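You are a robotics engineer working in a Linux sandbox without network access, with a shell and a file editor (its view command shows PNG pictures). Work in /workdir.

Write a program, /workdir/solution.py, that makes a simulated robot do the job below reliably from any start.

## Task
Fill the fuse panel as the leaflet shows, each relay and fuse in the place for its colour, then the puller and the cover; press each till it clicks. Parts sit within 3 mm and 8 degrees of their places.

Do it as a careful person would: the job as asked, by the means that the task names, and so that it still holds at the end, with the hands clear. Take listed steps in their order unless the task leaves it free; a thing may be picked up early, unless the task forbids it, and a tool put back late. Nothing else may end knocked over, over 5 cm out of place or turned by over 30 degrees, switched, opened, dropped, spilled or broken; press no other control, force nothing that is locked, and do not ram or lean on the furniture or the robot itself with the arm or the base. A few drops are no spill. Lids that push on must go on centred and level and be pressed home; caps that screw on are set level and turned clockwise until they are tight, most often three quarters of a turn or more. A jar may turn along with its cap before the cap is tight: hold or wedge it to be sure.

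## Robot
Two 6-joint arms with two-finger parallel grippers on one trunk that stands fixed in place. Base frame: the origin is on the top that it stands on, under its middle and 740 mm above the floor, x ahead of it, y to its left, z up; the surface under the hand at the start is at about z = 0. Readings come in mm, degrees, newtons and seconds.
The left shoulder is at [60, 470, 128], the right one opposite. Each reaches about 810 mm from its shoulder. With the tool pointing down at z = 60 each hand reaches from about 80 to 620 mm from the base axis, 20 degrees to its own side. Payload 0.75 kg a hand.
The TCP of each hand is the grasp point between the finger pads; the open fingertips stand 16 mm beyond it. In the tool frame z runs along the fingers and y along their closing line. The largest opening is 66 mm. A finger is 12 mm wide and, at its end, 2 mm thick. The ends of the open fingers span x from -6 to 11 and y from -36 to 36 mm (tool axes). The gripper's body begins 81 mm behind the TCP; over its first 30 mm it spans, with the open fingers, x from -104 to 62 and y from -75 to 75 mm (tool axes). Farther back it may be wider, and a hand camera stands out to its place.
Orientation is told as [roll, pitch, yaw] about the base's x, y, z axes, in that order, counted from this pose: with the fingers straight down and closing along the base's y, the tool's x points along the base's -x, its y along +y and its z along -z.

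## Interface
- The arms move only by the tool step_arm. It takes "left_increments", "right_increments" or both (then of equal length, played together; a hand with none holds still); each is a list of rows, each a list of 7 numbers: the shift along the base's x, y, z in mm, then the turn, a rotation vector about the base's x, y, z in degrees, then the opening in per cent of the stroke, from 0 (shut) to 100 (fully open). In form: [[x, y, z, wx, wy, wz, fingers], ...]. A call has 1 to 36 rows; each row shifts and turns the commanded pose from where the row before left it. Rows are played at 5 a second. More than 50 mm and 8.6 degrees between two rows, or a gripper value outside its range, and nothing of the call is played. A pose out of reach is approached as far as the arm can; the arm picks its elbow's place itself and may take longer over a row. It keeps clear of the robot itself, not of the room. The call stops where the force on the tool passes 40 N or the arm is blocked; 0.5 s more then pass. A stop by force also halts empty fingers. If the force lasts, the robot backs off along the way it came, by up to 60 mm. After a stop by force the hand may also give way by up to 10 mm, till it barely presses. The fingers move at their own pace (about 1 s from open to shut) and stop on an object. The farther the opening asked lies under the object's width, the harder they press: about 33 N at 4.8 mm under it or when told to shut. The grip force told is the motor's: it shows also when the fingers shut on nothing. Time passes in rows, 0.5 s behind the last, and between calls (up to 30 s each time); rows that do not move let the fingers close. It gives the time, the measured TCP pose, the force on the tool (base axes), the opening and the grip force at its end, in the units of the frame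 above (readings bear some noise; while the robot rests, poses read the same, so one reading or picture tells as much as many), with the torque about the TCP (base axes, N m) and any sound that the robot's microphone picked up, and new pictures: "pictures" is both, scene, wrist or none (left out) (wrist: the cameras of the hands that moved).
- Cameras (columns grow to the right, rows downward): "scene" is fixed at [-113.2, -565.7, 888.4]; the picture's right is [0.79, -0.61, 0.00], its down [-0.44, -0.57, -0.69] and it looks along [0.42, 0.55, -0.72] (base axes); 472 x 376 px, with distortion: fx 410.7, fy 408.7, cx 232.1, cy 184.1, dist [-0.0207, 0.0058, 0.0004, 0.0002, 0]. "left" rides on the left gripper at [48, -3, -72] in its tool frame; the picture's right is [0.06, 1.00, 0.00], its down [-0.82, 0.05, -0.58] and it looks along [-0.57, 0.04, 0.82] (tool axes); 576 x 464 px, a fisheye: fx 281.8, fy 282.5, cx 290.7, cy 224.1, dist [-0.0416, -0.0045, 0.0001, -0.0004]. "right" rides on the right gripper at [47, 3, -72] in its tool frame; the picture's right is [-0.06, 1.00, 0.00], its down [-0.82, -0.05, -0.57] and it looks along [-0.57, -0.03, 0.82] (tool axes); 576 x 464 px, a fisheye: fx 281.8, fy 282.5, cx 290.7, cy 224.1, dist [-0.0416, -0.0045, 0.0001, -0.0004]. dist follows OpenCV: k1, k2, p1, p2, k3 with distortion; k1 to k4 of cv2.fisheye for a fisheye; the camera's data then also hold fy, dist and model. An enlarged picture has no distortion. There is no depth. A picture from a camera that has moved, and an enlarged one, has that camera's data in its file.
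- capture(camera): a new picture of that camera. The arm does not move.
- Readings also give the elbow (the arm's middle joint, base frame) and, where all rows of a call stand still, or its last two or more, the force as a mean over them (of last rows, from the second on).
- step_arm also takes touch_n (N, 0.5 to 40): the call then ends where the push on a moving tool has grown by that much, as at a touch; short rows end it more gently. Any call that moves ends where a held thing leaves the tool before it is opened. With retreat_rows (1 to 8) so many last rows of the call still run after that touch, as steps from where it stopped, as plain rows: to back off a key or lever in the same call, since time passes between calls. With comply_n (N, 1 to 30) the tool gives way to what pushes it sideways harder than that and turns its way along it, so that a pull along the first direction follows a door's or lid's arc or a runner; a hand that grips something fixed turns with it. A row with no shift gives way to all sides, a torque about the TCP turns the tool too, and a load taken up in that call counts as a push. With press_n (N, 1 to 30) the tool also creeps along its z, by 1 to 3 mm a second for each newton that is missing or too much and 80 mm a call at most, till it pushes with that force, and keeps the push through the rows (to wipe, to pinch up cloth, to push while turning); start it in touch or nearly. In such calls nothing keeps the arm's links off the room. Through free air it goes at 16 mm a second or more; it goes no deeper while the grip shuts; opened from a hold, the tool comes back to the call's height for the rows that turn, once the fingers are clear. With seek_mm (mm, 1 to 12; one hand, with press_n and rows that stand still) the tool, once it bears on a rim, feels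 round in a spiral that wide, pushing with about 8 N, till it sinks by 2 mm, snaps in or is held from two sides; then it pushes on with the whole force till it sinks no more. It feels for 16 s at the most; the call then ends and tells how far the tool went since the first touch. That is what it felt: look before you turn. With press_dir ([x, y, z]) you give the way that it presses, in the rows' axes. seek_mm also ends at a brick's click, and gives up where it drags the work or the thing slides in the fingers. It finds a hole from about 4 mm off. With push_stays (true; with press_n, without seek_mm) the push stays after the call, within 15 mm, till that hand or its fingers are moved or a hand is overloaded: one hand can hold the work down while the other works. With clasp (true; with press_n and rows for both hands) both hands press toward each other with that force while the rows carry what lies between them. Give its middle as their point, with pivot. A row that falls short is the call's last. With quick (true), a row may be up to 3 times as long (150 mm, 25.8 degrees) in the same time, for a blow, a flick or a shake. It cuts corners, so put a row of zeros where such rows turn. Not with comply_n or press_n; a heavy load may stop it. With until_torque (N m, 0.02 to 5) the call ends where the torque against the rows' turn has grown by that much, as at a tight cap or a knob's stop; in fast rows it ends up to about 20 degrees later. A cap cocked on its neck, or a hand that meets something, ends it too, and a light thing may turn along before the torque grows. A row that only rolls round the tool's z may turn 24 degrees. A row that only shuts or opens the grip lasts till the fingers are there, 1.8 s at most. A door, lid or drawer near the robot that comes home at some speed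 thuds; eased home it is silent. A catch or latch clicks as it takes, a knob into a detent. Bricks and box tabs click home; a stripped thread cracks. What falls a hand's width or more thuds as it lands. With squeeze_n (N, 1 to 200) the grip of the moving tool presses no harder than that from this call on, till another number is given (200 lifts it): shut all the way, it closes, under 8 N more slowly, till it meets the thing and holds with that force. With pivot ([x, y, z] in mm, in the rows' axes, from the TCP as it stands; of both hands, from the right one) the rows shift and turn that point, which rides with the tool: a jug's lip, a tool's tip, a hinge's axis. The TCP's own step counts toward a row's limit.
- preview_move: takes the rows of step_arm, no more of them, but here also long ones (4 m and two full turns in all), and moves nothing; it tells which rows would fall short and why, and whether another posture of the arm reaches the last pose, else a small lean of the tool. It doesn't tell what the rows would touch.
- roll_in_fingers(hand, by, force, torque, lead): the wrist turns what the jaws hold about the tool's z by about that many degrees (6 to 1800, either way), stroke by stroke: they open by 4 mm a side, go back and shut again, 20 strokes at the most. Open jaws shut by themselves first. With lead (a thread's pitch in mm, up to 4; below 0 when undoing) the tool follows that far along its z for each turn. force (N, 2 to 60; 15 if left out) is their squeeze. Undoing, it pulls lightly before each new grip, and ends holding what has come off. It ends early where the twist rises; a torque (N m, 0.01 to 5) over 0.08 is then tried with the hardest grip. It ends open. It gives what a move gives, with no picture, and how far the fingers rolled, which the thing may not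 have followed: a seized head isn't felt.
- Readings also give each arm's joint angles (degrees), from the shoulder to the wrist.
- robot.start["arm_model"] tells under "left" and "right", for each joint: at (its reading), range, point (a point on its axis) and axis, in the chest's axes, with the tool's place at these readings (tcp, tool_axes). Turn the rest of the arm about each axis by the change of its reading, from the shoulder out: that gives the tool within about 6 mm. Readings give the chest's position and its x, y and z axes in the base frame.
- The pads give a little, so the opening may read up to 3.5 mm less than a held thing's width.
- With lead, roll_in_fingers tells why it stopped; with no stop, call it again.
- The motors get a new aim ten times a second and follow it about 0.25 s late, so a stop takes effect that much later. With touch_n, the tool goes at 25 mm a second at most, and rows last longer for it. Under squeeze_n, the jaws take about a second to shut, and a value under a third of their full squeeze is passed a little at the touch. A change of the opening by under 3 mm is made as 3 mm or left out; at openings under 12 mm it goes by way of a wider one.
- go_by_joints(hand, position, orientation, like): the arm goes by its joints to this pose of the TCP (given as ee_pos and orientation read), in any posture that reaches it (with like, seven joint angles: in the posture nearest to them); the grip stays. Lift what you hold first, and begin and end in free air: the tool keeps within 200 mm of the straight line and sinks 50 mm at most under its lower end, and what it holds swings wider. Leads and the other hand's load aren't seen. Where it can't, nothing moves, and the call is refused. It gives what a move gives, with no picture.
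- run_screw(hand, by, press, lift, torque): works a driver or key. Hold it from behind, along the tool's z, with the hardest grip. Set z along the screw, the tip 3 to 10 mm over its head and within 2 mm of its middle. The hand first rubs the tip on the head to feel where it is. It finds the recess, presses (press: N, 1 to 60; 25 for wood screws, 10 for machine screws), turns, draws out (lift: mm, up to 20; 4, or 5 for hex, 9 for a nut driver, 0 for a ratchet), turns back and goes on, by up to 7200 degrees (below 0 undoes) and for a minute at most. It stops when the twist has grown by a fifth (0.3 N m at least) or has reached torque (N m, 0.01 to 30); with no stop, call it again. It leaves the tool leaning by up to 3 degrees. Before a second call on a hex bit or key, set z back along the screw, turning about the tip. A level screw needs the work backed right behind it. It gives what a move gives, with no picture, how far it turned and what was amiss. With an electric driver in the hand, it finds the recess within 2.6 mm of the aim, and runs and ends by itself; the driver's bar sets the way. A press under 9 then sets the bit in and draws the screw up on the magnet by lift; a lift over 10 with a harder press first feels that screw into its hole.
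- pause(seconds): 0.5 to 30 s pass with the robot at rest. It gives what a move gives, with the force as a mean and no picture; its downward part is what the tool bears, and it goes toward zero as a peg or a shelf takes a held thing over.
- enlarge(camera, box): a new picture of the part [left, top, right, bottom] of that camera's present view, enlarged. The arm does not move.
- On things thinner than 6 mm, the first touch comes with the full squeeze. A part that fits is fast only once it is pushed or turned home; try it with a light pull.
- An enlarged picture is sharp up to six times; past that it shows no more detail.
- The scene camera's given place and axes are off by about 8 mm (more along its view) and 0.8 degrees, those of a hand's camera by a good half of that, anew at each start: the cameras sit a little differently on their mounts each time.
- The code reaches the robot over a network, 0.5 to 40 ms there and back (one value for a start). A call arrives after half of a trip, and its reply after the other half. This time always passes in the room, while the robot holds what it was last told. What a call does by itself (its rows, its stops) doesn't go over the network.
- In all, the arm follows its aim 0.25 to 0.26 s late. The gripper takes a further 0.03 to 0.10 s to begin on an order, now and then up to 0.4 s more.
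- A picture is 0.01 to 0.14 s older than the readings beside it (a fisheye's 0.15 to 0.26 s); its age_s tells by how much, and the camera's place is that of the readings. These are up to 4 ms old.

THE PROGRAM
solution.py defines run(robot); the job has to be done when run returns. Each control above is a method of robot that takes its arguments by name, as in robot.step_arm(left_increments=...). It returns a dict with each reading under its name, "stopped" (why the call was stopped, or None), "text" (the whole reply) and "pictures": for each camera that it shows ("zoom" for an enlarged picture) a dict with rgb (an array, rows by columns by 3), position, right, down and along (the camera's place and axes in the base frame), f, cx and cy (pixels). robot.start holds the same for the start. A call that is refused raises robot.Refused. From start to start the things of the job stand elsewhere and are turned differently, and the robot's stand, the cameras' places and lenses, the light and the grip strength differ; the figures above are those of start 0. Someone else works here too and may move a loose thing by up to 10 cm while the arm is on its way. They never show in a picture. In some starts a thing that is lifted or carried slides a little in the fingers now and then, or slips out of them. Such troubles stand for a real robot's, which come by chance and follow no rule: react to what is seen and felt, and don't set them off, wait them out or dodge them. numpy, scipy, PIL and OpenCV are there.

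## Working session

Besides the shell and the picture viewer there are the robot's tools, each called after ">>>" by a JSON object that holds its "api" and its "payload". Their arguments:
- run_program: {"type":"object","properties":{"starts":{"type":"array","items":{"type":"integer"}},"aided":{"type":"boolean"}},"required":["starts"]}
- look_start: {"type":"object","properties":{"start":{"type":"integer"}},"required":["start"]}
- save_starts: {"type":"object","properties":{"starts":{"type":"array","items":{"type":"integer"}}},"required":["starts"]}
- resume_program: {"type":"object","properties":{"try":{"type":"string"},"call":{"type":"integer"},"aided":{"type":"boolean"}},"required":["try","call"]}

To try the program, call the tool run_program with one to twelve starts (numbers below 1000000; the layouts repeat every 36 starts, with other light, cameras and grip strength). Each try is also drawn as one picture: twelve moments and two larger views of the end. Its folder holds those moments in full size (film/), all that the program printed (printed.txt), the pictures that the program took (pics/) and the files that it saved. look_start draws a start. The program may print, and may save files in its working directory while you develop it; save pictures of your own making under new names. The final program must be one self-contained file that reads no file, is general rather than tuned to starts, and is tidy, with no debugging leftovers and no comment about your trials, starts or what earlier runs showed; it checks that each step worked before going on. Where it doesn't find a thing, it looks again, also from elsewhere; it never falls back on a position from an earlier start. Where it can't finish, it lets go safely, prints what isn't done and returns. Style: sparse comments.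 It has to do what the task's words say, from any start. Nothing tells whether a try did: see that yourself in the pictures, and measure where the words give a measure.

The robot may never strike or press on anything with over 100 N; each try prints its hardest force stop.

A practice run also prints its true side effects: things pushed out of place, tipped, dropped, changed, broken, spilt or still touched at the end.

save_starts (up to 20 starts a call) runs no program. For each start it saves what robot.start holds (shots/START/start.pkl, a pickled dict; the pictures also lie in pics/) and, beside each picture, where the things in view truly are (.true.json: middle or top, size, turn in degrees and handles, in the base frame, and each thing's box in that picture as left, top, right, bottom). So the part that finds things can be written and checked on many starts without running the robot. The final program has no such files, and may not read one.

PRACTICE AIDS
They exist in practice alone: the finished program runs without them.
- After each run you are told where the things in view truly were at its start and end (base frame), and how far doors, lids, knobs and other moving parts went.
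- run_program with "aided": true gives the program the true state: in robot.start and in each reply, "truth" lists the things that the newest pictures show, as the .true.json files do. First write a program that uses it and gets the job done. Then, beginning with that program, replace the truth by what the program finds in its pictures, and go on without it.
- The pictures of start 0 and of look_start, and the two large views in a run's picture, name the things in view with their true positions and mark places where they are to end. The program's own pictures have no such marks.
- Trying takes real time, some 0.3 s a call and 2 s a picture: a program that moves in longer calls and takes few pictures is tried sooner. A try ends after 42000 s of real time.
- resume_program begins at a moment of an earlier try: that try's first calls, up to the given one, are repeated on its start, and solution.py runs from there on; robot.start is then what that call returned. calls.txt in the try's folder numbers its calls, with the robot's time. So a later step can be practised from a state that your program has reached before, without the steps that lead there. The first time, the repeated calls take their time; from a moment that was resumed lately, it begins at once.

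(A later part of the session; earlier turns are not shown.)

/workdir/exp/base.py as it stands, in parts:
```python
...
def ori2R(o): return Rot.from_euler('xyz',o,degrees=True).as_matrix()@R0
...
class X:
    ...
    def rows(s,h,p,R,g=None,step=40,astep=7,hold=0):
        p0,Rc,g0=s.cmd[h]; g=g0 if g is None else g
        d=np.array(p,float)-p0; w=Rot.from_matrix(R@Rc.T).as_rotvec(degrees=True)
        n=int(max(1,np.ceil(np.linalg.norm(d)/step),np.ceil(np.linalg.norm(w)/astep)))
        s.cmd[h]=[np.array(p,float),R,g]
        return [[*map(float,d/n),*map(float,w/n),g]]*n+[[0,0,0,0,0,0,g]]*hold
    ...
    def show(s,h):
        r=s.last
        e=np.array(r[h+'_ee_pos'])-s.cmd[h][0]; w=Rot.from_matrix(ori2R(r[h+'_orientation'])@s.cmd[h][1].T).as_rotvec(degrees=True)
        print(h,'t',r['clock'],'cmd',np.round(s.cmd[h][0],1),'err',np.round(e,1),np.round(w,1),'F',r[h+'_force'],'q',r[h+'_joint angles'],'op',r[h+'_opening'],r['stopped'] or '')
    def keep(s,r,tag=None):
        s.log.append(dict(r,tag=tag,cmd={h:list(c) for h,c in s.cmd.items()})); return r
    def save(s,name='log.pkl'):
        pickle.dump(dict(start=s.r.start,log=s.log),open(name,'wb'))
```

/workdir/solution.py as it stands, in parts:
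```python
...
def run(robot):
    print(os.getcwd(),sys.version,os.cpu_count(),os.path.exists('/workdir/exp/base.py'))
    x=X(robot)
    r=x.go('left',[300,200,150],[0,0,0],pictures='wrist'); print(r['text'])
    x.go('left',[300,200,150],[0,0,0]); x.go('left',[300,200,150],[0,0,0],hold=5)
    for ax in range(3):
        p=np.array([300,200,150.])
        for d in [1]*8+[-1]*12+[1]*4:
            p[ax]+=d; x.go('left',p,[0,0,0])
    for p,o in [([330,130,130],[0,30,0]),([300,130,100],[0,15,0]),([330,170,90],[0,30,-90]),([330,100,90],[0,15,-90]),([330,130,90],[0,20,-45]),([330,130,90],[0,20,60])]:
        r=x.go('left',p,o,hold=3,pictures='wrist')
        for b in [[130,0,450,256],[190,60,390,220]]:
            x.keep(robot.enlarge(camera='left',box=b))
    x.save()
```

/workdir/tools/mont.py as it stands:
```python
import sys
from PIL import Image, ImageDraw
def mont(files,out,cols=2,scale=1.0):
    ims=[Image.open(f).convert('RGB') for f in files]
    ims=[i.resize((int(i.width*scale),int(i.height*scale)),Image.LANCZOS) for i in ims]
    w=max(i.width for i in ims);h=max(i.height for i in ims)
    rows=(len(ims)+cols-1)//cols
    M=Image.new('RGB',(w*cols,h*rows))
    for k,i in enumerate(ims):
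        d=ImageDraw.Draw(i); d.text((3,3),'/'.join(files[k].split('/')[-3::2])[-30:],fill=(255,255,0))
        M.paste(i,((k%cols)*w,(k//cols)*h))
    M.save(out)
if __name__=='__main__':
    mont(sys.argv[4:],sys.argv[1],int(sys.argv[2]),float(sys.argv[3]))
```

```bash
cd /workdir; cut -c1-175 runs/004_start0/printed.txt | sed 's/q \[/[/' | head -78; ls runs/004_start0 runs/004_start0/pics | tr '\n' ' '; f=(runs/004_start0/pics/*.png); python3 tools/mont.py v/a.png 3 1.1 $(ls runs/004_start0/pics/*_left.png | tail -6)
```

```text
/workdir/runs/004_start0 3.13.15 (main, Aug  5 2026, 12:25:43) [GCC 15.3.0] 2 True
left t 1.8 cmd [300. 200. 150.] err [0.6 2.1 5.3] [-0.  -0.7 -0.3] F [0.9, -0.2, 2.6] [48.4, 1.5, 0.0, 102.4, -0.5, 75.7, 48.2] op 66.0 
clock: 1.8
left_ee_pos: [300.6, 202.1, 155.3]
left_orientation: [0.0, -0.7, -0.3]
left_force: [0.9, -0.2, 2.6]
left_ft_torque: [0.05, 0.1, -0.08]
left_opening: 66.0
left_grip_force: 0.0
left_joint angles: [48.4, 1.5, 0.0, 102.4, -0.5, 75.7, 48.2]
left_elbow: [104.9, 419.9, 426.0]
right_ee_pos: [394.8, -470.6, 202.2]
right_orientation: [-0.2, 1.1, 0.4]
right_force: [0.1, 0.3, 0.5]
right_ft_torque: [0.05, -0.01, 0.06]
right_opening: 66.0
right_grip_force: 0.1
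right_joint angles: [0.1, -3.7, 0.0, 99.3, -0.2, 85.6, -0.3]
right_elbow: [100.1, -470.1, 431.1]
left joints allow a turn about the tool's z of: [220.0, -120.0]
chest position: [0.1, -0.0, 128.0]
chest axes: [[1.0, 0.0, 0.0], [0.0, 1.0, 0.0], [0.0, 0.0, 1.0]]
left t 2.5 cmd [300. 200. 150.] err [0.8 2.2 4.9] [-0.  -0.7 -0.2] F [0.5, 0.2, 3.0] [48.4, 1.5, 0.0, 102.4, -0.6, 75.7, 48.3] op 66.0 
left t 4.3 cmd [300. 200. 150.] err [0.7 2.2 4.3] [ 0.1 -0.7 -0.2] F [0.3, 0.6, 2.4] [48.4, 1.5, 0.0, 102.4, -0.6, 75.7, 48.3] op 66.0 
left t 5.0 cmd [301. 200. 150.] err [-0.3  2.3  3.3] [ 0.2 -0.6 -0.2] F [-0.3, 1.7, 0.6] [48.4, 1.7, 0.0, 102.4, -0.6, 75.7, 48.3] op 66.0 
left t 5.8 cmd [302. 200. 150.] err [-1.5  2.2  2.4] [ 0.3 -0.5 -0.2] F [-2.6, 3.5, 0.3] [48.4, 1.8, 0.0, 102.4, -0.6, 75.7, 48.3] op 66.0 
left t 6.5 cmd [303. 200. 150.] err [-2.5  2.1  1.3] [ 0.4 -0.4 -0.2] F [-3.3, 3.2, -1.1] [48.4, 2.0, 0.0, 102.4, -0.6, 75.7, 48.3] op 66.0 
left t 7.3 cmd [304. 200. 150.] err [-3.   2.1  0.7] [ 0.5 -0.3 -0.2] F [-4.7, 4.2, -2.2] [48.4, 2.1, 0.0, 102.4, -0.6, 75.7, 48.3] op 66.0 
left t 8.0 cmd [305. 200. 150.] err [-3.9  2.   0.8] [ 0.5 -0.3 -0.2] F [-5.3, 2.9, -2.2] [48.4, 2.1, 0.0, 102.4, -0.6, 75.7, 48.3] op 66.0 
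left t 8.8 cmd [306. 200. 150.] err [-4.   1.6  0. ] [ 0.6 -0.3 -0.1] F [-3.9, 3.6, -2.0] [48.3, 2.4, 0.0, 102.2, -0.6, 75.7, 48.3] op 66.0 
left t 9.5 cmd [307. 200. 150.] err [-3.9  1.   0.5] [ 0.5 -0.3 -0.1] F [-5.0, 4.4, -1.8] [48.2, 2.5, 0.0, 102.0, -0.6, 75.7, 48.3] op 66.0 
left t 10.2 cmd [308. 200. 150.] err [-3.3  1.3  0.8] [ 0.5 -0.4  0. ] F [-5.2, 3.6, -1.7] [48.0, 2.7, 0.0, 101.7, -0.6, 75.8, 48.1] op 66.0 
left t 11.0 cmd [307. 200. 150.] err [-2.1  1.2  0.9] [ 0.5 -0.4  0. ] F [-3.2, 2.6, -0.6] [48.0, 2.7, 0.0, 101.7, -0.6, 75.8, 48.1] op 66.0 
left t 11.7 cmd [306. 200. 150.] err [-1.1  1.2  0.9] [ 0.5 -0.4  0. ] F [-0.5, 1.1, 0.3] [48.0, 2.7, 0.0, 101.6, -0.6, 75.8, 48.1] op 66.0 
left t 12.5 cmd [305. 200. 150.] err [-0.1  1.1  0.9] [ 0.5 -0.4  0. ] F [0.1, -0.4, 0.6] [48.0, 2.7, 0.0, 101.6, -0.6, 75.8, 48.1] op 66.0 
left t 13.2 cmd [304. 200. 150.] err [0.9 1.1 0.9] [ 0.5 -0.4  0. ] F [-0.5, 0.0, 1.0] [48.0, 2.7, 0.0, 101.6, -0.6, 75.8, 48.1] op 66.0 
left t 14.0 cmd [303. 200. 150.] err [1.9 1.1 0.8] [ 0.5 -0.4  0. ] F [1.9, -1.5, -0.2] [48.0, 2.7, 0.0, 101.7, -0.6, 75.8, 48.1] op 66.0 
left t 14.7 cmd [302. 200. 150.] err [2.6 1.  0.8] [ 0.5 -0.4  0. ] F [4.2, -3.7, 1.0] [48.0, 2.7, 0.0, 101.7, -0.6, 75.8, 48.1] op 66.0 
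left t 15.5 cmd [301. 200. 150.] err [ 1.8  0.5 -0.1] [ 0.6 -0.2 -0.1] F [5.1, -3.9, 1.3] [48.3, 2.7, 0.0, 101.9, -0.6, 75.8, 48.3] op 66.0 
left t 16.2 cmd [300. 200. 150.] err [ 2.2  0.7 -0.5] [ 0.7 -0.2 -0.1] F [5.3, -4.4, 1.6] [48.4, 2.7, 0.0, 102.0, -0.6, 75.8, 48.4] op 66.0 
left t 17.0 cmd [299. 200. 150.] err [ 2.4  0.7 -1.1] [ 0.8 -0.1 -0.1] F [5.2, -5.5, 0.5] [48.4, 2.7, 0.0, 102.1, -0.6, 75.8, 48.5] op 66.0 
left t 17.7 cmd [298. 200. 150.] err [ 2.8  0.8 -1.2] [ 0.8 -0.1 -0.1] F [5.6, -5.0, 0.0] [48.5, 2.6, 0.0, 102.2, -0.6, 75.8, 48.6] op 66.0 
left t 18.4 cmd [297. 200. 150.] err [ 1.8  1.3 -1.3] [ 0.8 -0.1 -0.1] F [5.2, -5.1, 1.1] [48.7, 2.3, 0.0, 102.6, -0.6, 75.7, 48.7] op 66.0 
left t 19.2 cmd [296. 200. 150.] err [ 1.4  0.4 -1.6] [ 0.8 -0.1 -0.1] F [4.3, -4.0, 0.4] [49.0, 2.3, 0.0, 102.6, -0.6, 75.7, 48.9] op 66.0 
left t 19.9 cmd [297. 200. 150.] err [ 0.4  0.5 -1.6] [ 0.8 -0.1 -0.1] F [4.5, -4.3, 0.5] [49.0, 2.3, 0.0, 102.6, -0.6, 75.7, 48.9] op 66.0 
left t 20.7 cmd [298. 200. 150.] err [-0.3  0.1 -1.6] [ 0.7 -0.2 -0.1] F [3.0, -3.9, 0.3] [49.0, 2.3, 0.0, 102.7, -0.6, 75.5, 48.9] op 66.0 
left t 21.4 cmd [299. 200. 150.] err [-1.4  0.2 -1.6] [ 0.7 -0.2 -0.1] F [1.9, -3.2, -0.6] [49.0, 2.2, 0.0, 102.7, -0.6, 75.5, 48.9] op 66.0 
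left t 22.2 cmd [300. 200. 150.] err [-2.3  0.2 -1.6] [ 0.7 -0.2 -0.1] F [-0.7, -0.7, 0.6] [49.0, 2.2, 0.0, 102.7, -0.6, 75.5, 48.9] op 66.0 
left t 22.9 cmd [300. 201. 150.] err [-1.8 -0.5 -1.5] [ 0.7 -0.2 -0.1] F [2.3, -4.9, -0.2] [48.9, 2.2, 0.0, 102.7, -0.6, 75.5, 48.9] op 66.0 
left t 23.7 cmd [300. 202. 150.] err [-1.4 -1.  -1.5] [ 0.7 -0.2  0. ] F [2.7, -3.0, -0.3] [48.8, 2.2, 0.0, 102.7, -0.6, 75.5, 48.8] op 66.0 
left t 24.4 cmd [300. 203. 150.] err [-1.3 -1.5 -1.8] [ 0.7 -0.2 -0.1] F [2.9, -5.4, 0.5] [48.7, 2.2, 0.0, 102.8, -0.6, 75.5, 48.8] op 66.0 
left t 25.2 cmd [300. 204. 150.] err [-1.3 -1.8 -1.6] [ 0.8 -0.2  0. ] F [4.6, -6.1, 0.5] [48.6, 2.1, 0.0, 102.9, -0.6, 75.5, 48.7] op 66.0 
left t 25.9 cmd [300. 205. 150.] err [-0.6 -1.3 -1.9] [ 0.8 -0.1  0. ] F [3.6, -5.4, -0.4] [48.4, 2.0, 0.0, 103.0, -0.6, 75.5, 48.5] op 66.0 
left t 26.6 cmd [300. 206. 150.] err [-0.9 -1.4 -1.7] [ 0.8 -0.1  0. ] F [4.3, -6.0, 1.2] [48.3, 1.9, 0.0, 103.2, -0.6, 75.5, 48.4] op 66.0 
left t 27.4 cmd [300. 207. 150.] err [-0.5 -1.9 -1.7] [ 0.8 -0.1  0. ] F [3.7, -5.1, 0.9] [48.2, 1.9, 0.0, 103.2, -0.6, 75.5, 48.3] op 66.0 
left t 28.1 cmd [300. 208. 150.] err [-0.8 -1.5 -1.7] [ 0.8 -0.1  0. ] F [3.8, -5.2, 0.9] [48.1, 1.7, 0.0, 103.4, -0.6, 75.5, 48.2] op 66.0 
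left t 28.9 cmd [300. 207. 150.] err [-0.8 -0.4 -1.7] [ 0.8 -0.1  0. ] F [1.3, -2.9, 0.2] [48.1, 1.7, 0.0, 103.4, -0.6, 75.5, 48.2] op 66.0 
left t 29.6 cmd [300. 206. 150.] err [-0.8  0.6 -1.7] [ 0.8 -0.1  0. ] F [1.3, -3.2, 0.1] [48.1, 1.6, 0.0, 103.4, -0.6, 75.5, 48.2] op 66.0 
left t 30.4 cmd [300. 205. 150.] err [-0.8  1.6 -1.6] [ 0.8 -0.1  0. ] F [0.2, 1.6, -0.2] [48.1, 1.6, 0.0, 103.4, -0.6, 75.5, 48.2] op 66.0 
left t 31.1 cmd [300. 204. 150.] err [-0.8  2.5 -1.6] [ 0.8 -0.1  0. ] F [0.5, 0.3, -1.8] [48.1, 1.6, 0.0, 103.4, -0.6, 75.5, 48.2] op 66.0 
left t 31.9 cmd [300. 203. 150.] err [-0.7  3.4 -1.5] [ 0.8 -0.1  0. ] F [0.7, -0.2, -0.1] [48.1, 1.6, 0.0, 103.4, -0.6, 75.5, 48.2] op 66.0 
left t 32.6 cmd [300. 202. 150.] err [-1.   4.1 -1.2] [ 0.8 -0.1 -0.1] F [-2.9, 3.8, -3.1] [48.2, 1.6, 0.0, 103.3, -0.6, 75.5, 48.2] op 66.0 
left t 33.4 cmd [300. 201. 150.] err [-1.1  3.3  0.1] [ 0.6 -0.3 -0.1] F [-2.6, 3.7, -2.2] [48.4, 1.6, 0.0, 103.1, -0.6, 75.5, 48.4] op 66.0 
left t 34.1 cmd [300. 200. 150.] err [-1.1  4.1  0.2] [ 0.6 -0.3 -0.1] F [-2.9, 3.9, -0.4] [48.4, 1.6, 0.0, 103.1, -0.6, 75.5, 48.4] op 66.0 
left t 34.9 cmd [300. 199. 150.] err [-1.7  3.   0.3] [ 0.5 -0.4 -0.1] F [-3.1, 5.9, -2.2] [48.7, 1.8, 0.0, 102.8, -0.6, 75.6, 48.7] op 66.0 
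left t 35.6 cmd [300. 198. 150.] err [-1.4  3.4  1. ] [ 0.6 -0.4 -0.1] F [-3.3, 5.3, -2.0] [48.7, 1.9, 0.0, 102.6, -0.6, 75.7, 48.7] op 66.0 
left t 36.3 cmd [300. 197. 150.] err [-1.3  3.4  1. ] [ 0.6 -0.3 -0.1] F [-3.5, 4.5, -2.4] [48.8, 2.1, 0.0, 102.4, -0.6, 75.7, 48.8] op 66.0 
left t 37.1 cmd [300. 196. 150.] err [-1.   3.6  1.1] [ 0.5 -0.4 -0.1] F [-3.5, 4.8, -1.1] [48.9, 2.2, 0.0, 102.1, -0.6, 75.8, 48.9] op 66.0 
left t 37.8 cmd [300. 197. 150.] err [-1.   2.5  1.2] [ 0.6 -0.3 -0.1] F [-2.7, 3.4, -1.9] [48.9, 2.3, 0.0, 102.1, -0.6, 75.9, 48.9] op 66.0 
left t 38.6 cmd [300. 198. 150.] err [-0.9  1.3  1.3] [ 0.5 -0.4 -0.1] F [-0.9, 0.6, 0.3] [48.9, 2.3, 0.0, 102.1, -0.6, 75.8, 48.9] op 66.0 
left t 39.3 cmd [300. 199. 150.] err [-0.8  0.3  1.2] [ 0.5 -0.4 -0.1] F [1.6, -1.7, 1.6] [48.9, 2.3, 0.0, 102.1, -0.6, 75.8, 48.9] op 66.0 
left t 40.1 cmd [300. 200. 150.] err [-0.9 -0.6  0.9] [ 0.5 -0.4 -0.1] F [2.5, -3.8, 1.9] [48.9, 2.3, 0.0, 102.2, -0.6, 75.7, 48.9] op 66.0 
left t 40.8 cmd [300. 200. 151.] err [-1.  -0.5 -0.2] [ 0.5 -0.4 -0.1] F [2.9, -3.9, 1.1] [48.9, 2.2, 0.0, 102.2, -0.6, 75.7, 48.9] op 66.0 
left t 41.5 cmd [300. 200. 152.] err [-1.3 -0.1 -1.2] [ 0.6 -0.3 -0.1] F [-0.3, -1.0, -0.6] [48.9, 2.2, 0.0, 102.2, -0.6, 75.9, 48.9] op 66.0 
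left t 42.3 cmd [300. 200. 153.] err [-1.6  0.1 -1.9] [ 0.8 -0.2 -0.1] F [-1.1, 0.7, -2.0] [48.9, 2.2, 0.0, 102.2, -0.6, 76.1, 48.9] op 66.0 
left t 43.0 cmd [300. 200. 154.] err [-1.9  0.5 -2.8] [ 0.9 -0.1 -0.1] F [0.3, 0.1, -1.7] [48.9, 2.2, 0.0, 102.2, -0.6, 76.2, 48.9] op 66.0 
left t 43.8 cmd [300. 200. 155.] err [-2.2  0.9 -3.7] [ 1.  -0.  -0.1] F [-0.4, -0.9, -2.7] [48.9, 2.2, 0.0, 102.2, -0.6, 76.4, 48.9] op 66.0 
left t 44.5 cmd [300. 200. 156.] err [-2.2  1.2 -4.1] [ 1.1  0.1 -0.1] F [-0.9, 1.0, -3.2] [48.9, 2.2, 0.0, 102.0, -0.6, 76.7, 48.9] op 66.0 
runs/004_start0: calls.txt film film.png log.pkl pics printed.txt solution.py  runs/004_start0/pics: 000_left.json 000_left.png 000_right.json 000_right.png 000_scene.json 000_scene.png 001_left.json 001_left.png 087_left.json 087_left.png 088_zoom.json 088_zoom.png 089_zoom.json 089_zoom.png 090_left.json 090_left.png 091_zoom.json 091_zoom.png 092_zoom.json 092_zoom.png 093_left.json 093_left.png 095_zoom.json 095_zoom.png 096_zoom.json 096_zoom.png 097_left.json 097_left.png 098_zoom.json 098_zoom.png 099_zoom.json 099_zoom.png 100_left.json 100_left.png 101_zoom.json 101_zoom.png 102_zoom.json 102_zoom.png 103_left.json 103_left.png 105_zoom.json 105_zoom.png 106_zoom.json 106_zoom.png 
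```

View /workdir/v/a.png

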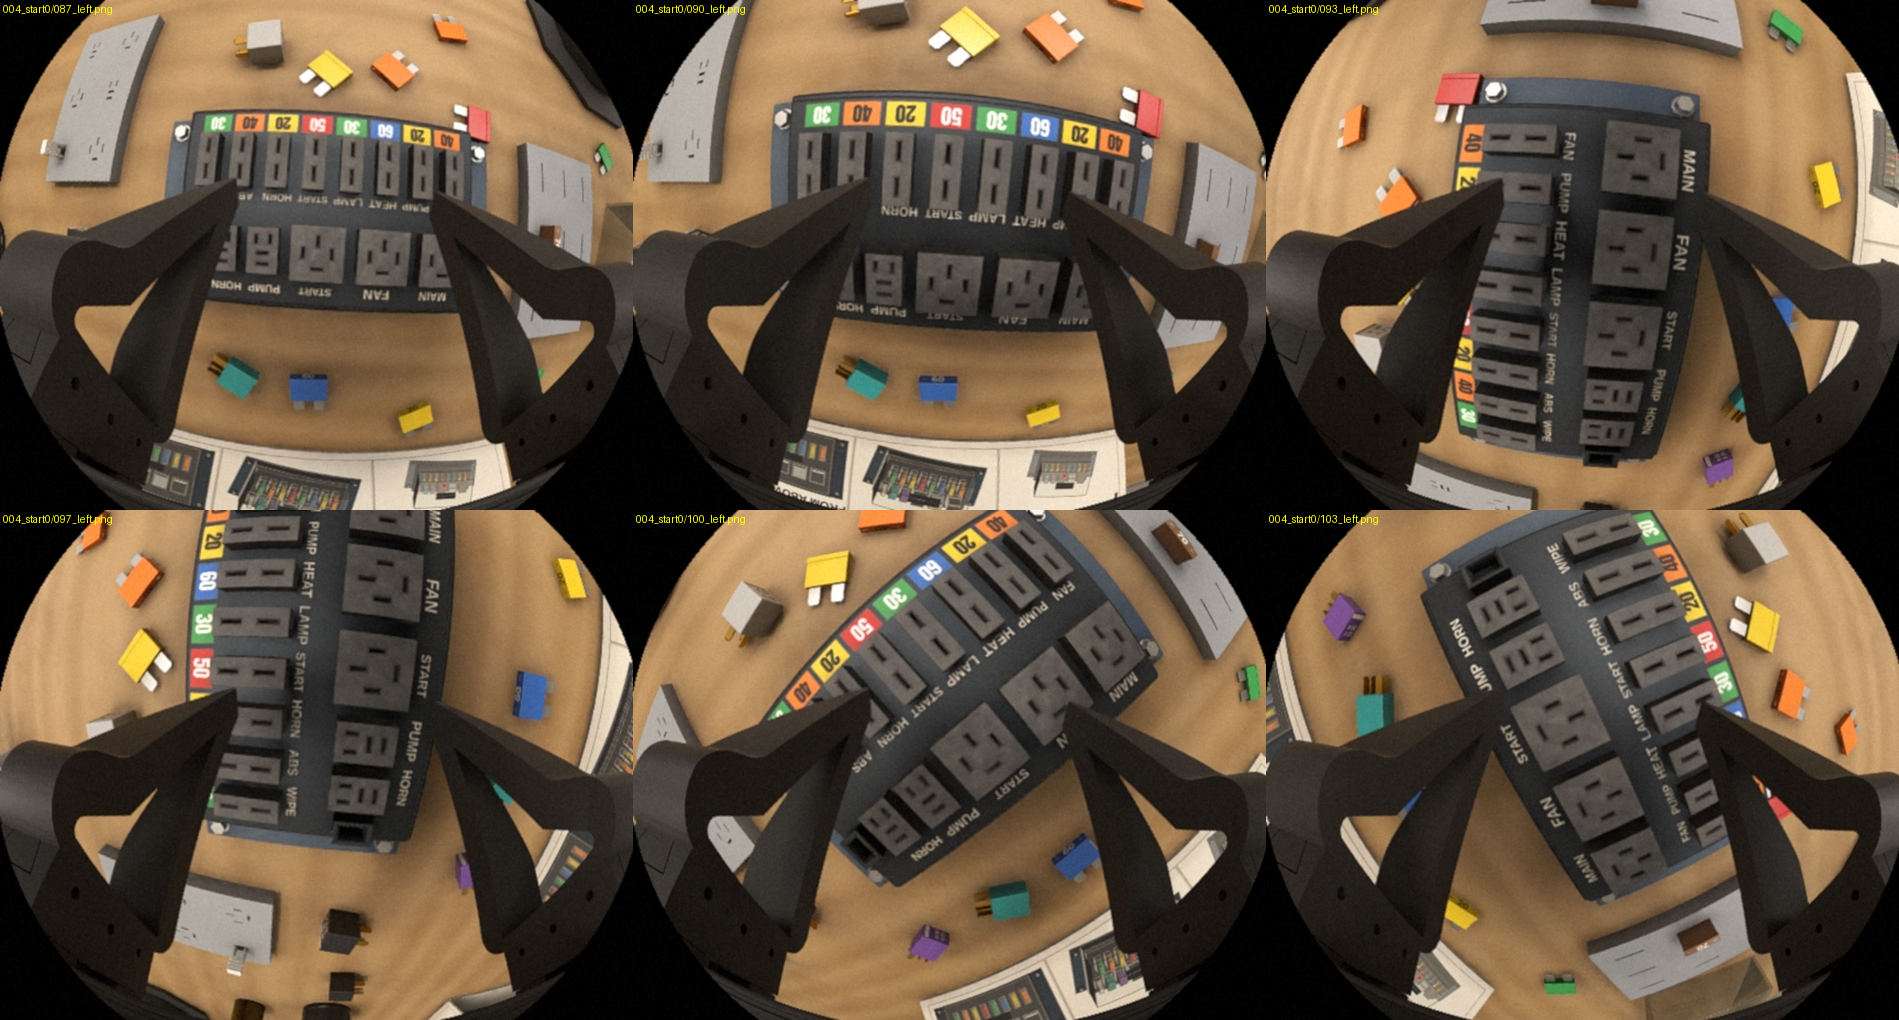

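```bash
cd /workdir; p=runs/004_start0/pics; python3 tools/mont.py v/a.png 2 1.6 $p/089_zoom.png $p/095_zoom.png $p/099_zoom.png $p/105_zoom.png; cat $p/089_zoom.json $p/087_left.json; cat runs/004_start0/calls.txt | tail -5; ls -la --time-style=full-iso $p | awk '{print $7,$9}' | grep png | tail -22
```

```text
{"position": [320.6, 127.7, 215.2], "right": [-0.0481, 0.998, 0.0407], "down": [0.9936, 0.0436, 0.1042], "along": [0.1022, 0.0454, -0.9938], "f": 661.7, "cx": 290.1, "cy": 528.6, "age_s": 0.181}{"position": [320.6, 127.7, 215.2], "right": [-0.0481, 0.998, 0.0407], "down": [0.9936, 0.0436, 0.1041], "along": [0.1022, 0.0455, -0.9938], "f": 281.8, "cx": 290.7, "cy": 224.1, "fy": 282.5, "dist": [-0.0416, -0.0045, 0.0001, -0.0004], "model": "fisheye", "age_s": 0.181}89 70.4 s enlarge
90 70.4 s enlarge
91 74.8 s step_arm
92 74.8 s enlarge
93 74.9 s enlarge
00:00:00.000000000 000_left.png
00:00:00.000000000 000_right.png
00:00:00.000000000 000_scene.png
00:00:00.000000000 001_left.png
00:00:00.000000000 087_left.png
00:00:00.000000000 088_zoom.png
00:00:00.000000000 089_zoom.png
00:00:00.000000000 090_left.png
00:00:00.000000000 091_zoom.png
00:00:00.000000000 092_zoom.png
00:00:00.000000000 093_left.png
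00:00:00.000000000 095_zoom.png
00:00:00.000000000 096_zoom.png
00:00:00.000000000 097_left.png
00:00:00.000000000 098_zoom.png
00:00:00.000000000 099_zoom.png
00:00:00.000000000 100_left.png
00:00:00.000000000 101_zoom.png
00:00:00.000000000 102_zoom.png
00:00:00.000000000 103_left.png
00:00:00.000000000 105_zoom.png
00:00:00.000000000 106_zoom.png
```

View /workdir/v/a.png

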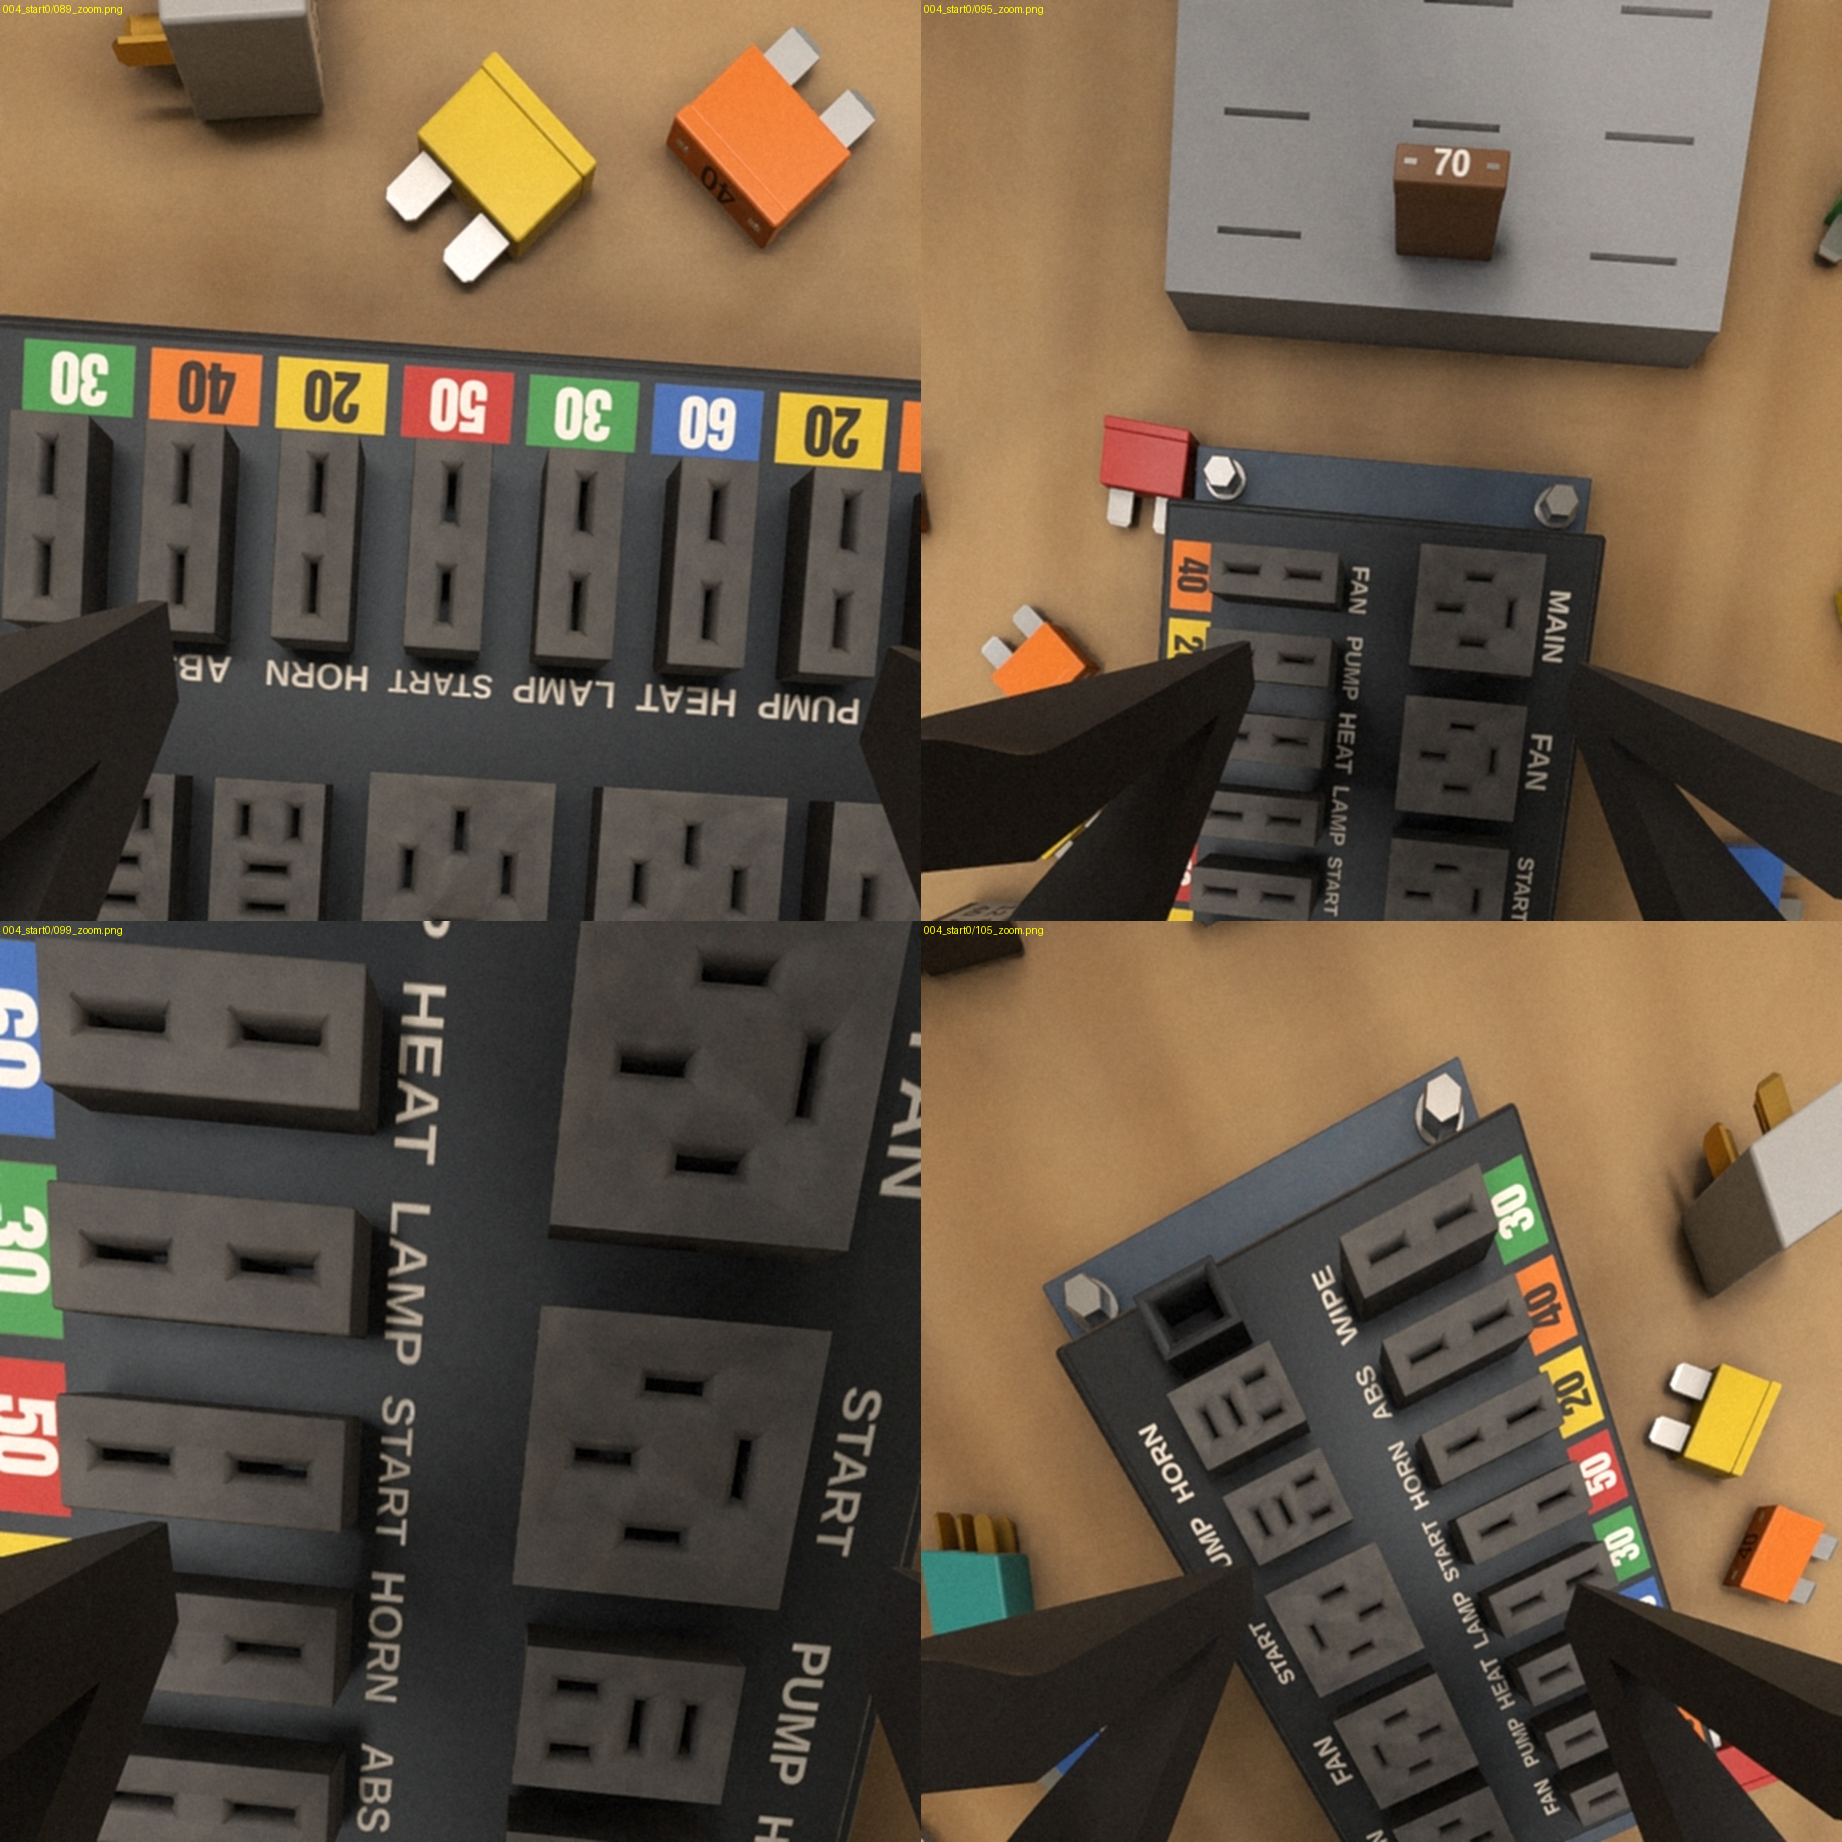

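```bash
cd /workdir
cat > exp/kin.py <<'EOF'
import numpy as np
from scipy.spatial.transform import Rotation as Rot
def rv(w):
    a=np.linalg.norm(w)
    if a<1e-12: return np.eye(3)
    k=w/a; K=np.array([[0,-k[2],k[1]],[k[2],0,-k[0]],[-k[1],k[0],0]])
    return np.eye(3)+np.sin(a)*K+(1-np.cos(a))*K@K
class Kin:
    def __init__(s,start,h):
        m=start['arm_model'][h]; j=[0,1,3,4,5,6]; c=np.array(start['chest position'])
        s.at=np.radians(np.array(m['at'])[j]); s.pt=np.array(m['point'])[j]+c; s.ax=np.array(m['axis'])[j]; s.ax/=np.linalg.norm(s.ax,axis=1)[:,None]
        s.tcp=np.array(m['tcp'])+c; s.R=Rot.from_matrix(np.array(m['tool_axes']).T).as_matrix()
    def fk(s,q):
        R=np.eye(3);t=np.zeros(3);P=[];A=[]
        for i in range(6):
            P.append(R@s.pt[i]+t);A.append(R@s.ax[i])
            r=rv(s.ax[i]*(q[i]-s.at[i])); t=t+R@(s.pt[i]-r@s.pt[i]); R=R@r
        p=R@s.tcp+t; P=np.array(P);A=np.array(A)
        return p,R@s.R,np.vstack([np.cross(A,p-P).T,A.T])
    def ik(s,p,R,q):
        q=np.array(q,float)
        for _ in range(30):
            p1,R1,J=s.fk(q); e=np.r_[p-p1,Rot.from_matrix(R@R1.T).as_rotvec()]
            d=np.linalg.solve(J,e); q+=d/max(1,np.abs(d).max()/.4)
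            if np.abs(d).max()<1e-7: break
        return q
EOF
cat > /tmp/a.py <<'EOF'
import sys; sys.path.insert(0,'/workdir/exp')
from base import *; from kin import *
import matplotlib; matplotlib.use('Agg'); import matplotlib.pyplot as plt
d=pickle.load(open('/workdir/runs/004_start0/log.pkl','rb')); K=Kin(d['start'],'left')
QC=[];Q=[];TAU=[];QR=[]
for r in d['log']:
    if 'left_ee_pos' not in r: continue
    q0=np.radians(np.array(r['left_joint angles'])[[0,1,3,4,5,6]])
    q=K.ik(np.array(r['left_ee_pos']),ori2R(r['left_orientation']),q0); qc=K.ik(*r['cmd']['left'][:2],q0)
    J=K.fk(q)[2]; TAU.append(J.T@np.r_[np.array(r['left_force'])/1000,r['left_ft_torque']]); QC.append(qc);Q.append(q);QR.append(q0)
QC,Q,QR=np.degrees(QC),np.degrees(Q),np.degrees(QR);TAU=np.array(TAU)
print((Q-QR).mean(0),(Q-QR).std(0))
f,a=plt.subplots(6,3,figsize=(15,10))
for j in range(6):
    a[j,0].plot(QC[:75,j],'.-');a[j,0].plot(Q[:75,j],'.-');a[j,1].plot(QC[:,j]-Q[:,j],'.-');a[j,1].grid();a[j,2].plot(QC[:,j]-Q[:,j],TAU[:,j],'.');a[j,2].grid()
plt.tight_layout();plt.savefig('/workdir/v/a.png',dpi=80)
EOF
python3 /tmp/a.py; pip list 2>/dev/null | head -60 | tr '\n' ' ' | tr -s ' '
```

```text
Traceback (most recent call last):
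  File "/tmp/a.py", line 3, in <module>
    import matplotlib; matplotlib.use('Agg'); import matplotlib.pyplot as plt
    ^^^^^^^^^^^^^^^^^
ModuleNotFoundError: No module named 'matplotlib'
```

```bash
cd /workdir; python3 -c "
import pkgutil; print([m.name for m in pkgutil.iter_modules() if 'site-packages' in str(m.module_finder)])"; which gcc g++ cc
cat > tools/plot.py <<'EOF'
import numpy as np, cv2
COL=[(200,0,0),(0,0,220),(0,150,0),(0,140,255),(160,0,160),(130,130,0),(0,0,0)]
def panel(series,w=420,h=150,title='',lines=True):
    im=np.full((h,w,3),255,np.uint8)
    S=[(np.arange(len(s)),np.asarray(s)) if not isinstance(s,tuple) else (np.asarray(s[0]),np.asarray(s[1])) for s in series]
    x0=min(np.nanmin(s[0]) for s in S);x1=max(np.nanmax(s[0]) for s in S);y0=min(np.nanmin(s[1]) for s in S);y1=max(np.nanmax(s[1]) for s in S)
    fx=lambda x:45+(x-x0)/(x1-x0+1e-9)*(w-52); fy=lambda y:h-14-(y-y0)/(y1-y0+1e-9)*(h-28)
    if y0<0<y1: cv2.line(im,(45,int(fy(0))),(w,int(fy(0))),(190,190,190))
    if x0<0<x1: cv2.line(im,(int(fx(0)),0),(int(fx(0)),h),(190,190,190))
    for k,(x,y) in enumerate(S):
        ok=np.isfinite(y); p=np.c_[fx(x[ok]),fy(y[ok])].astype(np.int32)
        if lines: cv2.polylines(im,[p],False,COL[k%7],1,cv2.LINE_AA)
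        for q in p: cv2.circle(im,tuple(map(int,q)),1,COL[k%7],-1)
    T=lambda t,p:cv2.putText(im,t,p,0,.36,(0,0,0),1,cv2.LINE_AA)
    T('%.3g'%y1,(0,16));T('%.3g'%y0,(0,h-14));T('%.3g'%x0,(45,h-2));T('%.3g'%x1,(w-40,h-2));T(title,(w//2-30,10))
    cv2.rectangle(im,(0,0),(w-1,h-1),(150,150,150))
    return im
def grid(rows,out): cv2.imwrite(out,np.vstack([np.hstack(r) for r in rows]))
EOF
sed -i '/matplotlib/d; /^f,a=/,$d' /tmp/a.py; cat >> /tmp/a.py <<'EOF'
sys.path.insert(0,'/workdir/tools'); from plot import *
grid([[panel([QC[:75,j],Q[:75,j]]),panel([QC[:,j]-Q[:,j]]),panel([(QC[:,j]-Q[:,j],TAU[:,j])],lines=False)] for j in range(6)],'/workdir/v/a.png')
EOF
python3 /tmp/a.py
```

```text
['OpenGL', 'PIL', 'absl', 'etils', 'fsspec', 'glfw', 'importlib_resources', 'mujoco', 'numpy', 'scipy', 'typing_extensions', 'zipp']
[ 0.00295823 -0.02609507  0.0293308  -0.00687126 -0.00244523  0.00968159] [0.03555178 0.04174147 0.05185365 0.03390702 0.04542421 0.04745252]which: no gcc in (/usr/local/sbin:/usr/local/bin:/usr/sbin:/usr/bin:/sbin:/bin)
which: no g++ in (/usr/local/sbin:/usr/local/bin:/usr/sbin:/usr/bin:/sbin:/bin)
which: no cc in (/usr/local/sbin:/usr/local/bin:/usr/sbin:/usr/bin:/sbin:/bin)
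```

View /workdir/v/a.png

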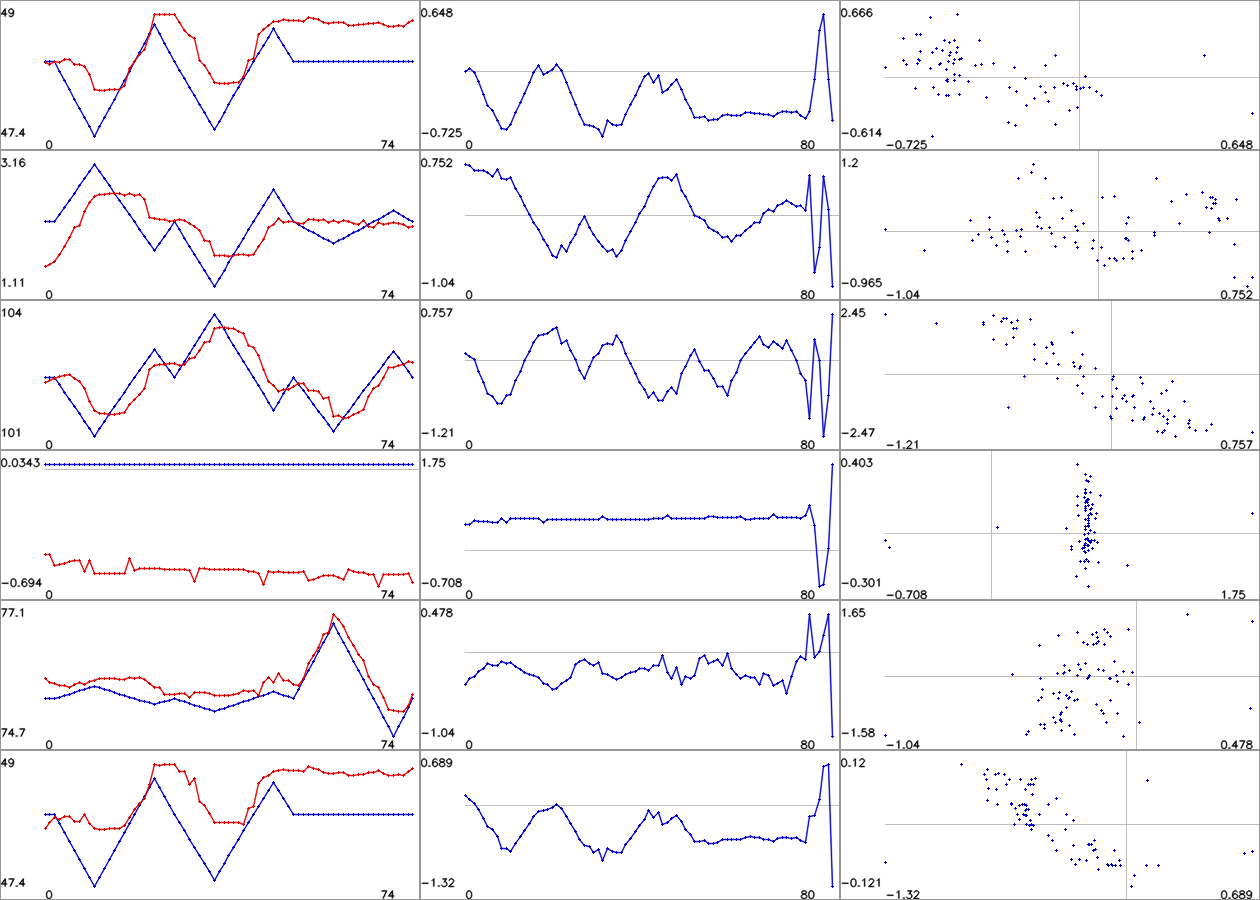

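```bash
cd /workdir; cat exp/kin.py >> exp/base.py; cat >> exp/base.py <<'EOF'
JI=[0,1,3,4,5,6]
def unit(v): v=np.asarray(v,float); return v/np.linalg.norm(v)
def frame(z,x):
    z=unit(z); x=np.asarray(x,float); x=unit(x-z*(x@z)); return np.c_[x,np.cross(z,x),z]
class Y(X):
    def __init__(s,robot):
        super().__init__(robot); st=robot.start
        s.K={h:Kin(st,h) for h in s.cmd}; s.q={h:s.K[h].ik(*s.cmd[h][:2],np.radians(np.array(st[h+'_joint angles'])[JI])) for h in s.cmd}
        s.mount={}
        for h in s.cmd:
            p=st['pictures'][h]; R=s.cmd[h][1]
            s.mount[h]=(R.T@(p['position']-s.cmd[h][0]),R.T@np.c_[p['right'],p['down'],p['along']])
    def solve(s,h,p,R):
        K=s.K[h]; best=None; lo=np.radians([-170,-100,5,-170,-100,-170]); hi=np.radians([170,68,175,170,124,170]); rng=np.random.default_rng(0)
        for k in range(25):
            q0=s.q[h] if k==0 else s.q[h]+rng.normal(0,1,6)*[.3,.2,.2,1,.5,2]
            try: q=K.ik(np.array(p,float),R,q0)
            except Exception: continue
            q=(q+np.pi)%(2*np.pi)-np.pi; p1,R1,_=K.fk(q)
            if np.linalg.norm(p1-p)<.01 and np.abs(R1-R).max()<1e-3 and (q>lo).all() and (q<hi).all() and q[4]>.1 and q[2]>.25:
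                c=np.abs(q-s.q[h]).sum()
                if best is None or c<best[0]: best=(c,q)
        if best is None: raise ValueError('no ik %s %s'%(h,p))
        return best[1]
    def jrows(s,h,qs,g=None):
        out=[]
        for q in qs:
            p,R,_=s.K[h].fk(q); out+=s.rows(h,p,R,g,49,8.5); s.q[h]=np.array(q)
        return out
    def play(s,h,rows,quiet=False,**kw):
        while rows:
            r=s.r.step_arm(**{h+'_increments':rows[:36]},**(kw if len(rows)<=36 else {})); rows=rows[36:]; s.last=r
        if not quiet: s.show(h)
        return s.keep(r)
    def jgo(s,h,p,R,g=None,hold=3,rate=1,**kw):
        R=ori2R(R) if np.shape(R)==(3,) else R
        q=s.solve(h,p,R); q0=s.q[h]; n=int(rate*max(1,np.abs(q-q0).max()/np.radians(5))+1)
        return s.play(h,s.jrows(h,[q0+(q-q0)*min(1,(k+1)/n) for k in range(n+hold)],g),**kw)
    def lookat(s,h,c,t,down,**kw):
        z=unit(np.array(t,float)-c); y=np.array(down,float); y=unit(y-z*(y@z)); Rc=np.c_[np.cross(y,z),y,z]
        R=Rot.from_matrix(Rc@s.mount[h][1].T).as_matrix(); return s.jgo(h,np.array(c)-R@s.mount[h][0],R,pictures='wrist',**kw)
    def zoom(s,cam,box): return s.keep(s.r.enlarge(camera=cam,box=[int(round(b)) for b in box]))
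    def zoomat(s,cam,P,half):
        p=[l for l in [s.r.start]+s.log if cam in l.get('pictures',{})][-1]['pictures'][cam]
        v=np.c_[p['right'],p['down'],p['along']].T@(np.array(P,float)-p['position'])
        if cam=='scene': u=v[:2]/v[2]*p['f']+[p['cx'],p['cy']]
        else:
            r=np.hypot(*v[:2]); th=np.arctan2(r,v[2]); u=v[:2]/r*th*(1-.0416*th**2)*p['f']+[p['cx'],p['cy']]
        H,W=p['rgb'].shape[:2]; u=np.clip(u,half,[W-half,H-half])
        return s.zoom(cam,[u[0]-half,u[1]-half,u[0]+half,u[1]+half])
EOF
cat exp/base.py - > solution.py <<'EOF'
def run(robot):
    x=Y(robot); t0=time.time()
    try:
        # gripper views
        x.jgo('left',[220,120,170],[0,0,0],g=40,pictures='both')
        x.zoomat('scene',[220,120,220],60)
        x.jgo('right',[300,-300,260],[0,0,0])
        x.lookat('right',[220,-90,200],[220,120,200],[0,0,1]); x.zoomat('right',[220,120,230],150)
        x.jgo('left',[220,120,170],[0,0,90],g=40,pictures='both'); x.zoomat('right',[220,120,230],150);x.zoomat('right',[220,120,180],60)
        x.jgo('left',[220,120,170],[0,0,90],g=100,pictures='both'); x.zoomat('right',[220,120,230],150)
        x.jgo('left',[220,120,170],[0,0,90],g=0,pictures='both'); x.zoomat('right',[220,120,230],150); x.zoom('left',[210,110,370,270])
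        x.jgo('left',[220,120,170],[0,0,0],g=0,pictures='both'); x.zoomat('right',[220,120,180],60)
        # handover pose
        x.jgo('right',[220,-200,260],frame([0,1,-1],[-1,0,0]),g=35)
        c=np.array([200,0,150.])
        x.jgo('left',c,frame([0,-1,-1],[0,-1,1]),g=44)
        top=unit([0,-1,1]); 
        for d in [90,60,40,30,20,15,10]:
            r=x.jgo('right',c+unit([0,-1,-1])*11+top*d,frame([0,1,-1],[-1,0,0]),pictures='both' if d in(40,15) else 'none'); x.show('left')
        print(r['text'])
        x.zoomat('scene',c,60)
        x.jgo('right',c+top*90,frame([0,1,-1],[-1,0,0]))
        x.jgo('left',c,frame([0,-1,-1],[0,1,-1]),g=44)
        for d in [90,60,40,30,20,15,10]:
            r=x.jgo('right',c+unit([0,-1,-1])*11+top*d,frame([0,1,-1],[-1,0,0]),pictures='both' if d in(15,) else 'none'); x.show('left')
        x.zoomat('scene',c,60)
        x.jgo('right',c+top*120,frame([0,1,-1],[-1,0,0]))
    finally:
        x.save(); print(time.time()-t0)
EOF
```

```text
(no output)
```

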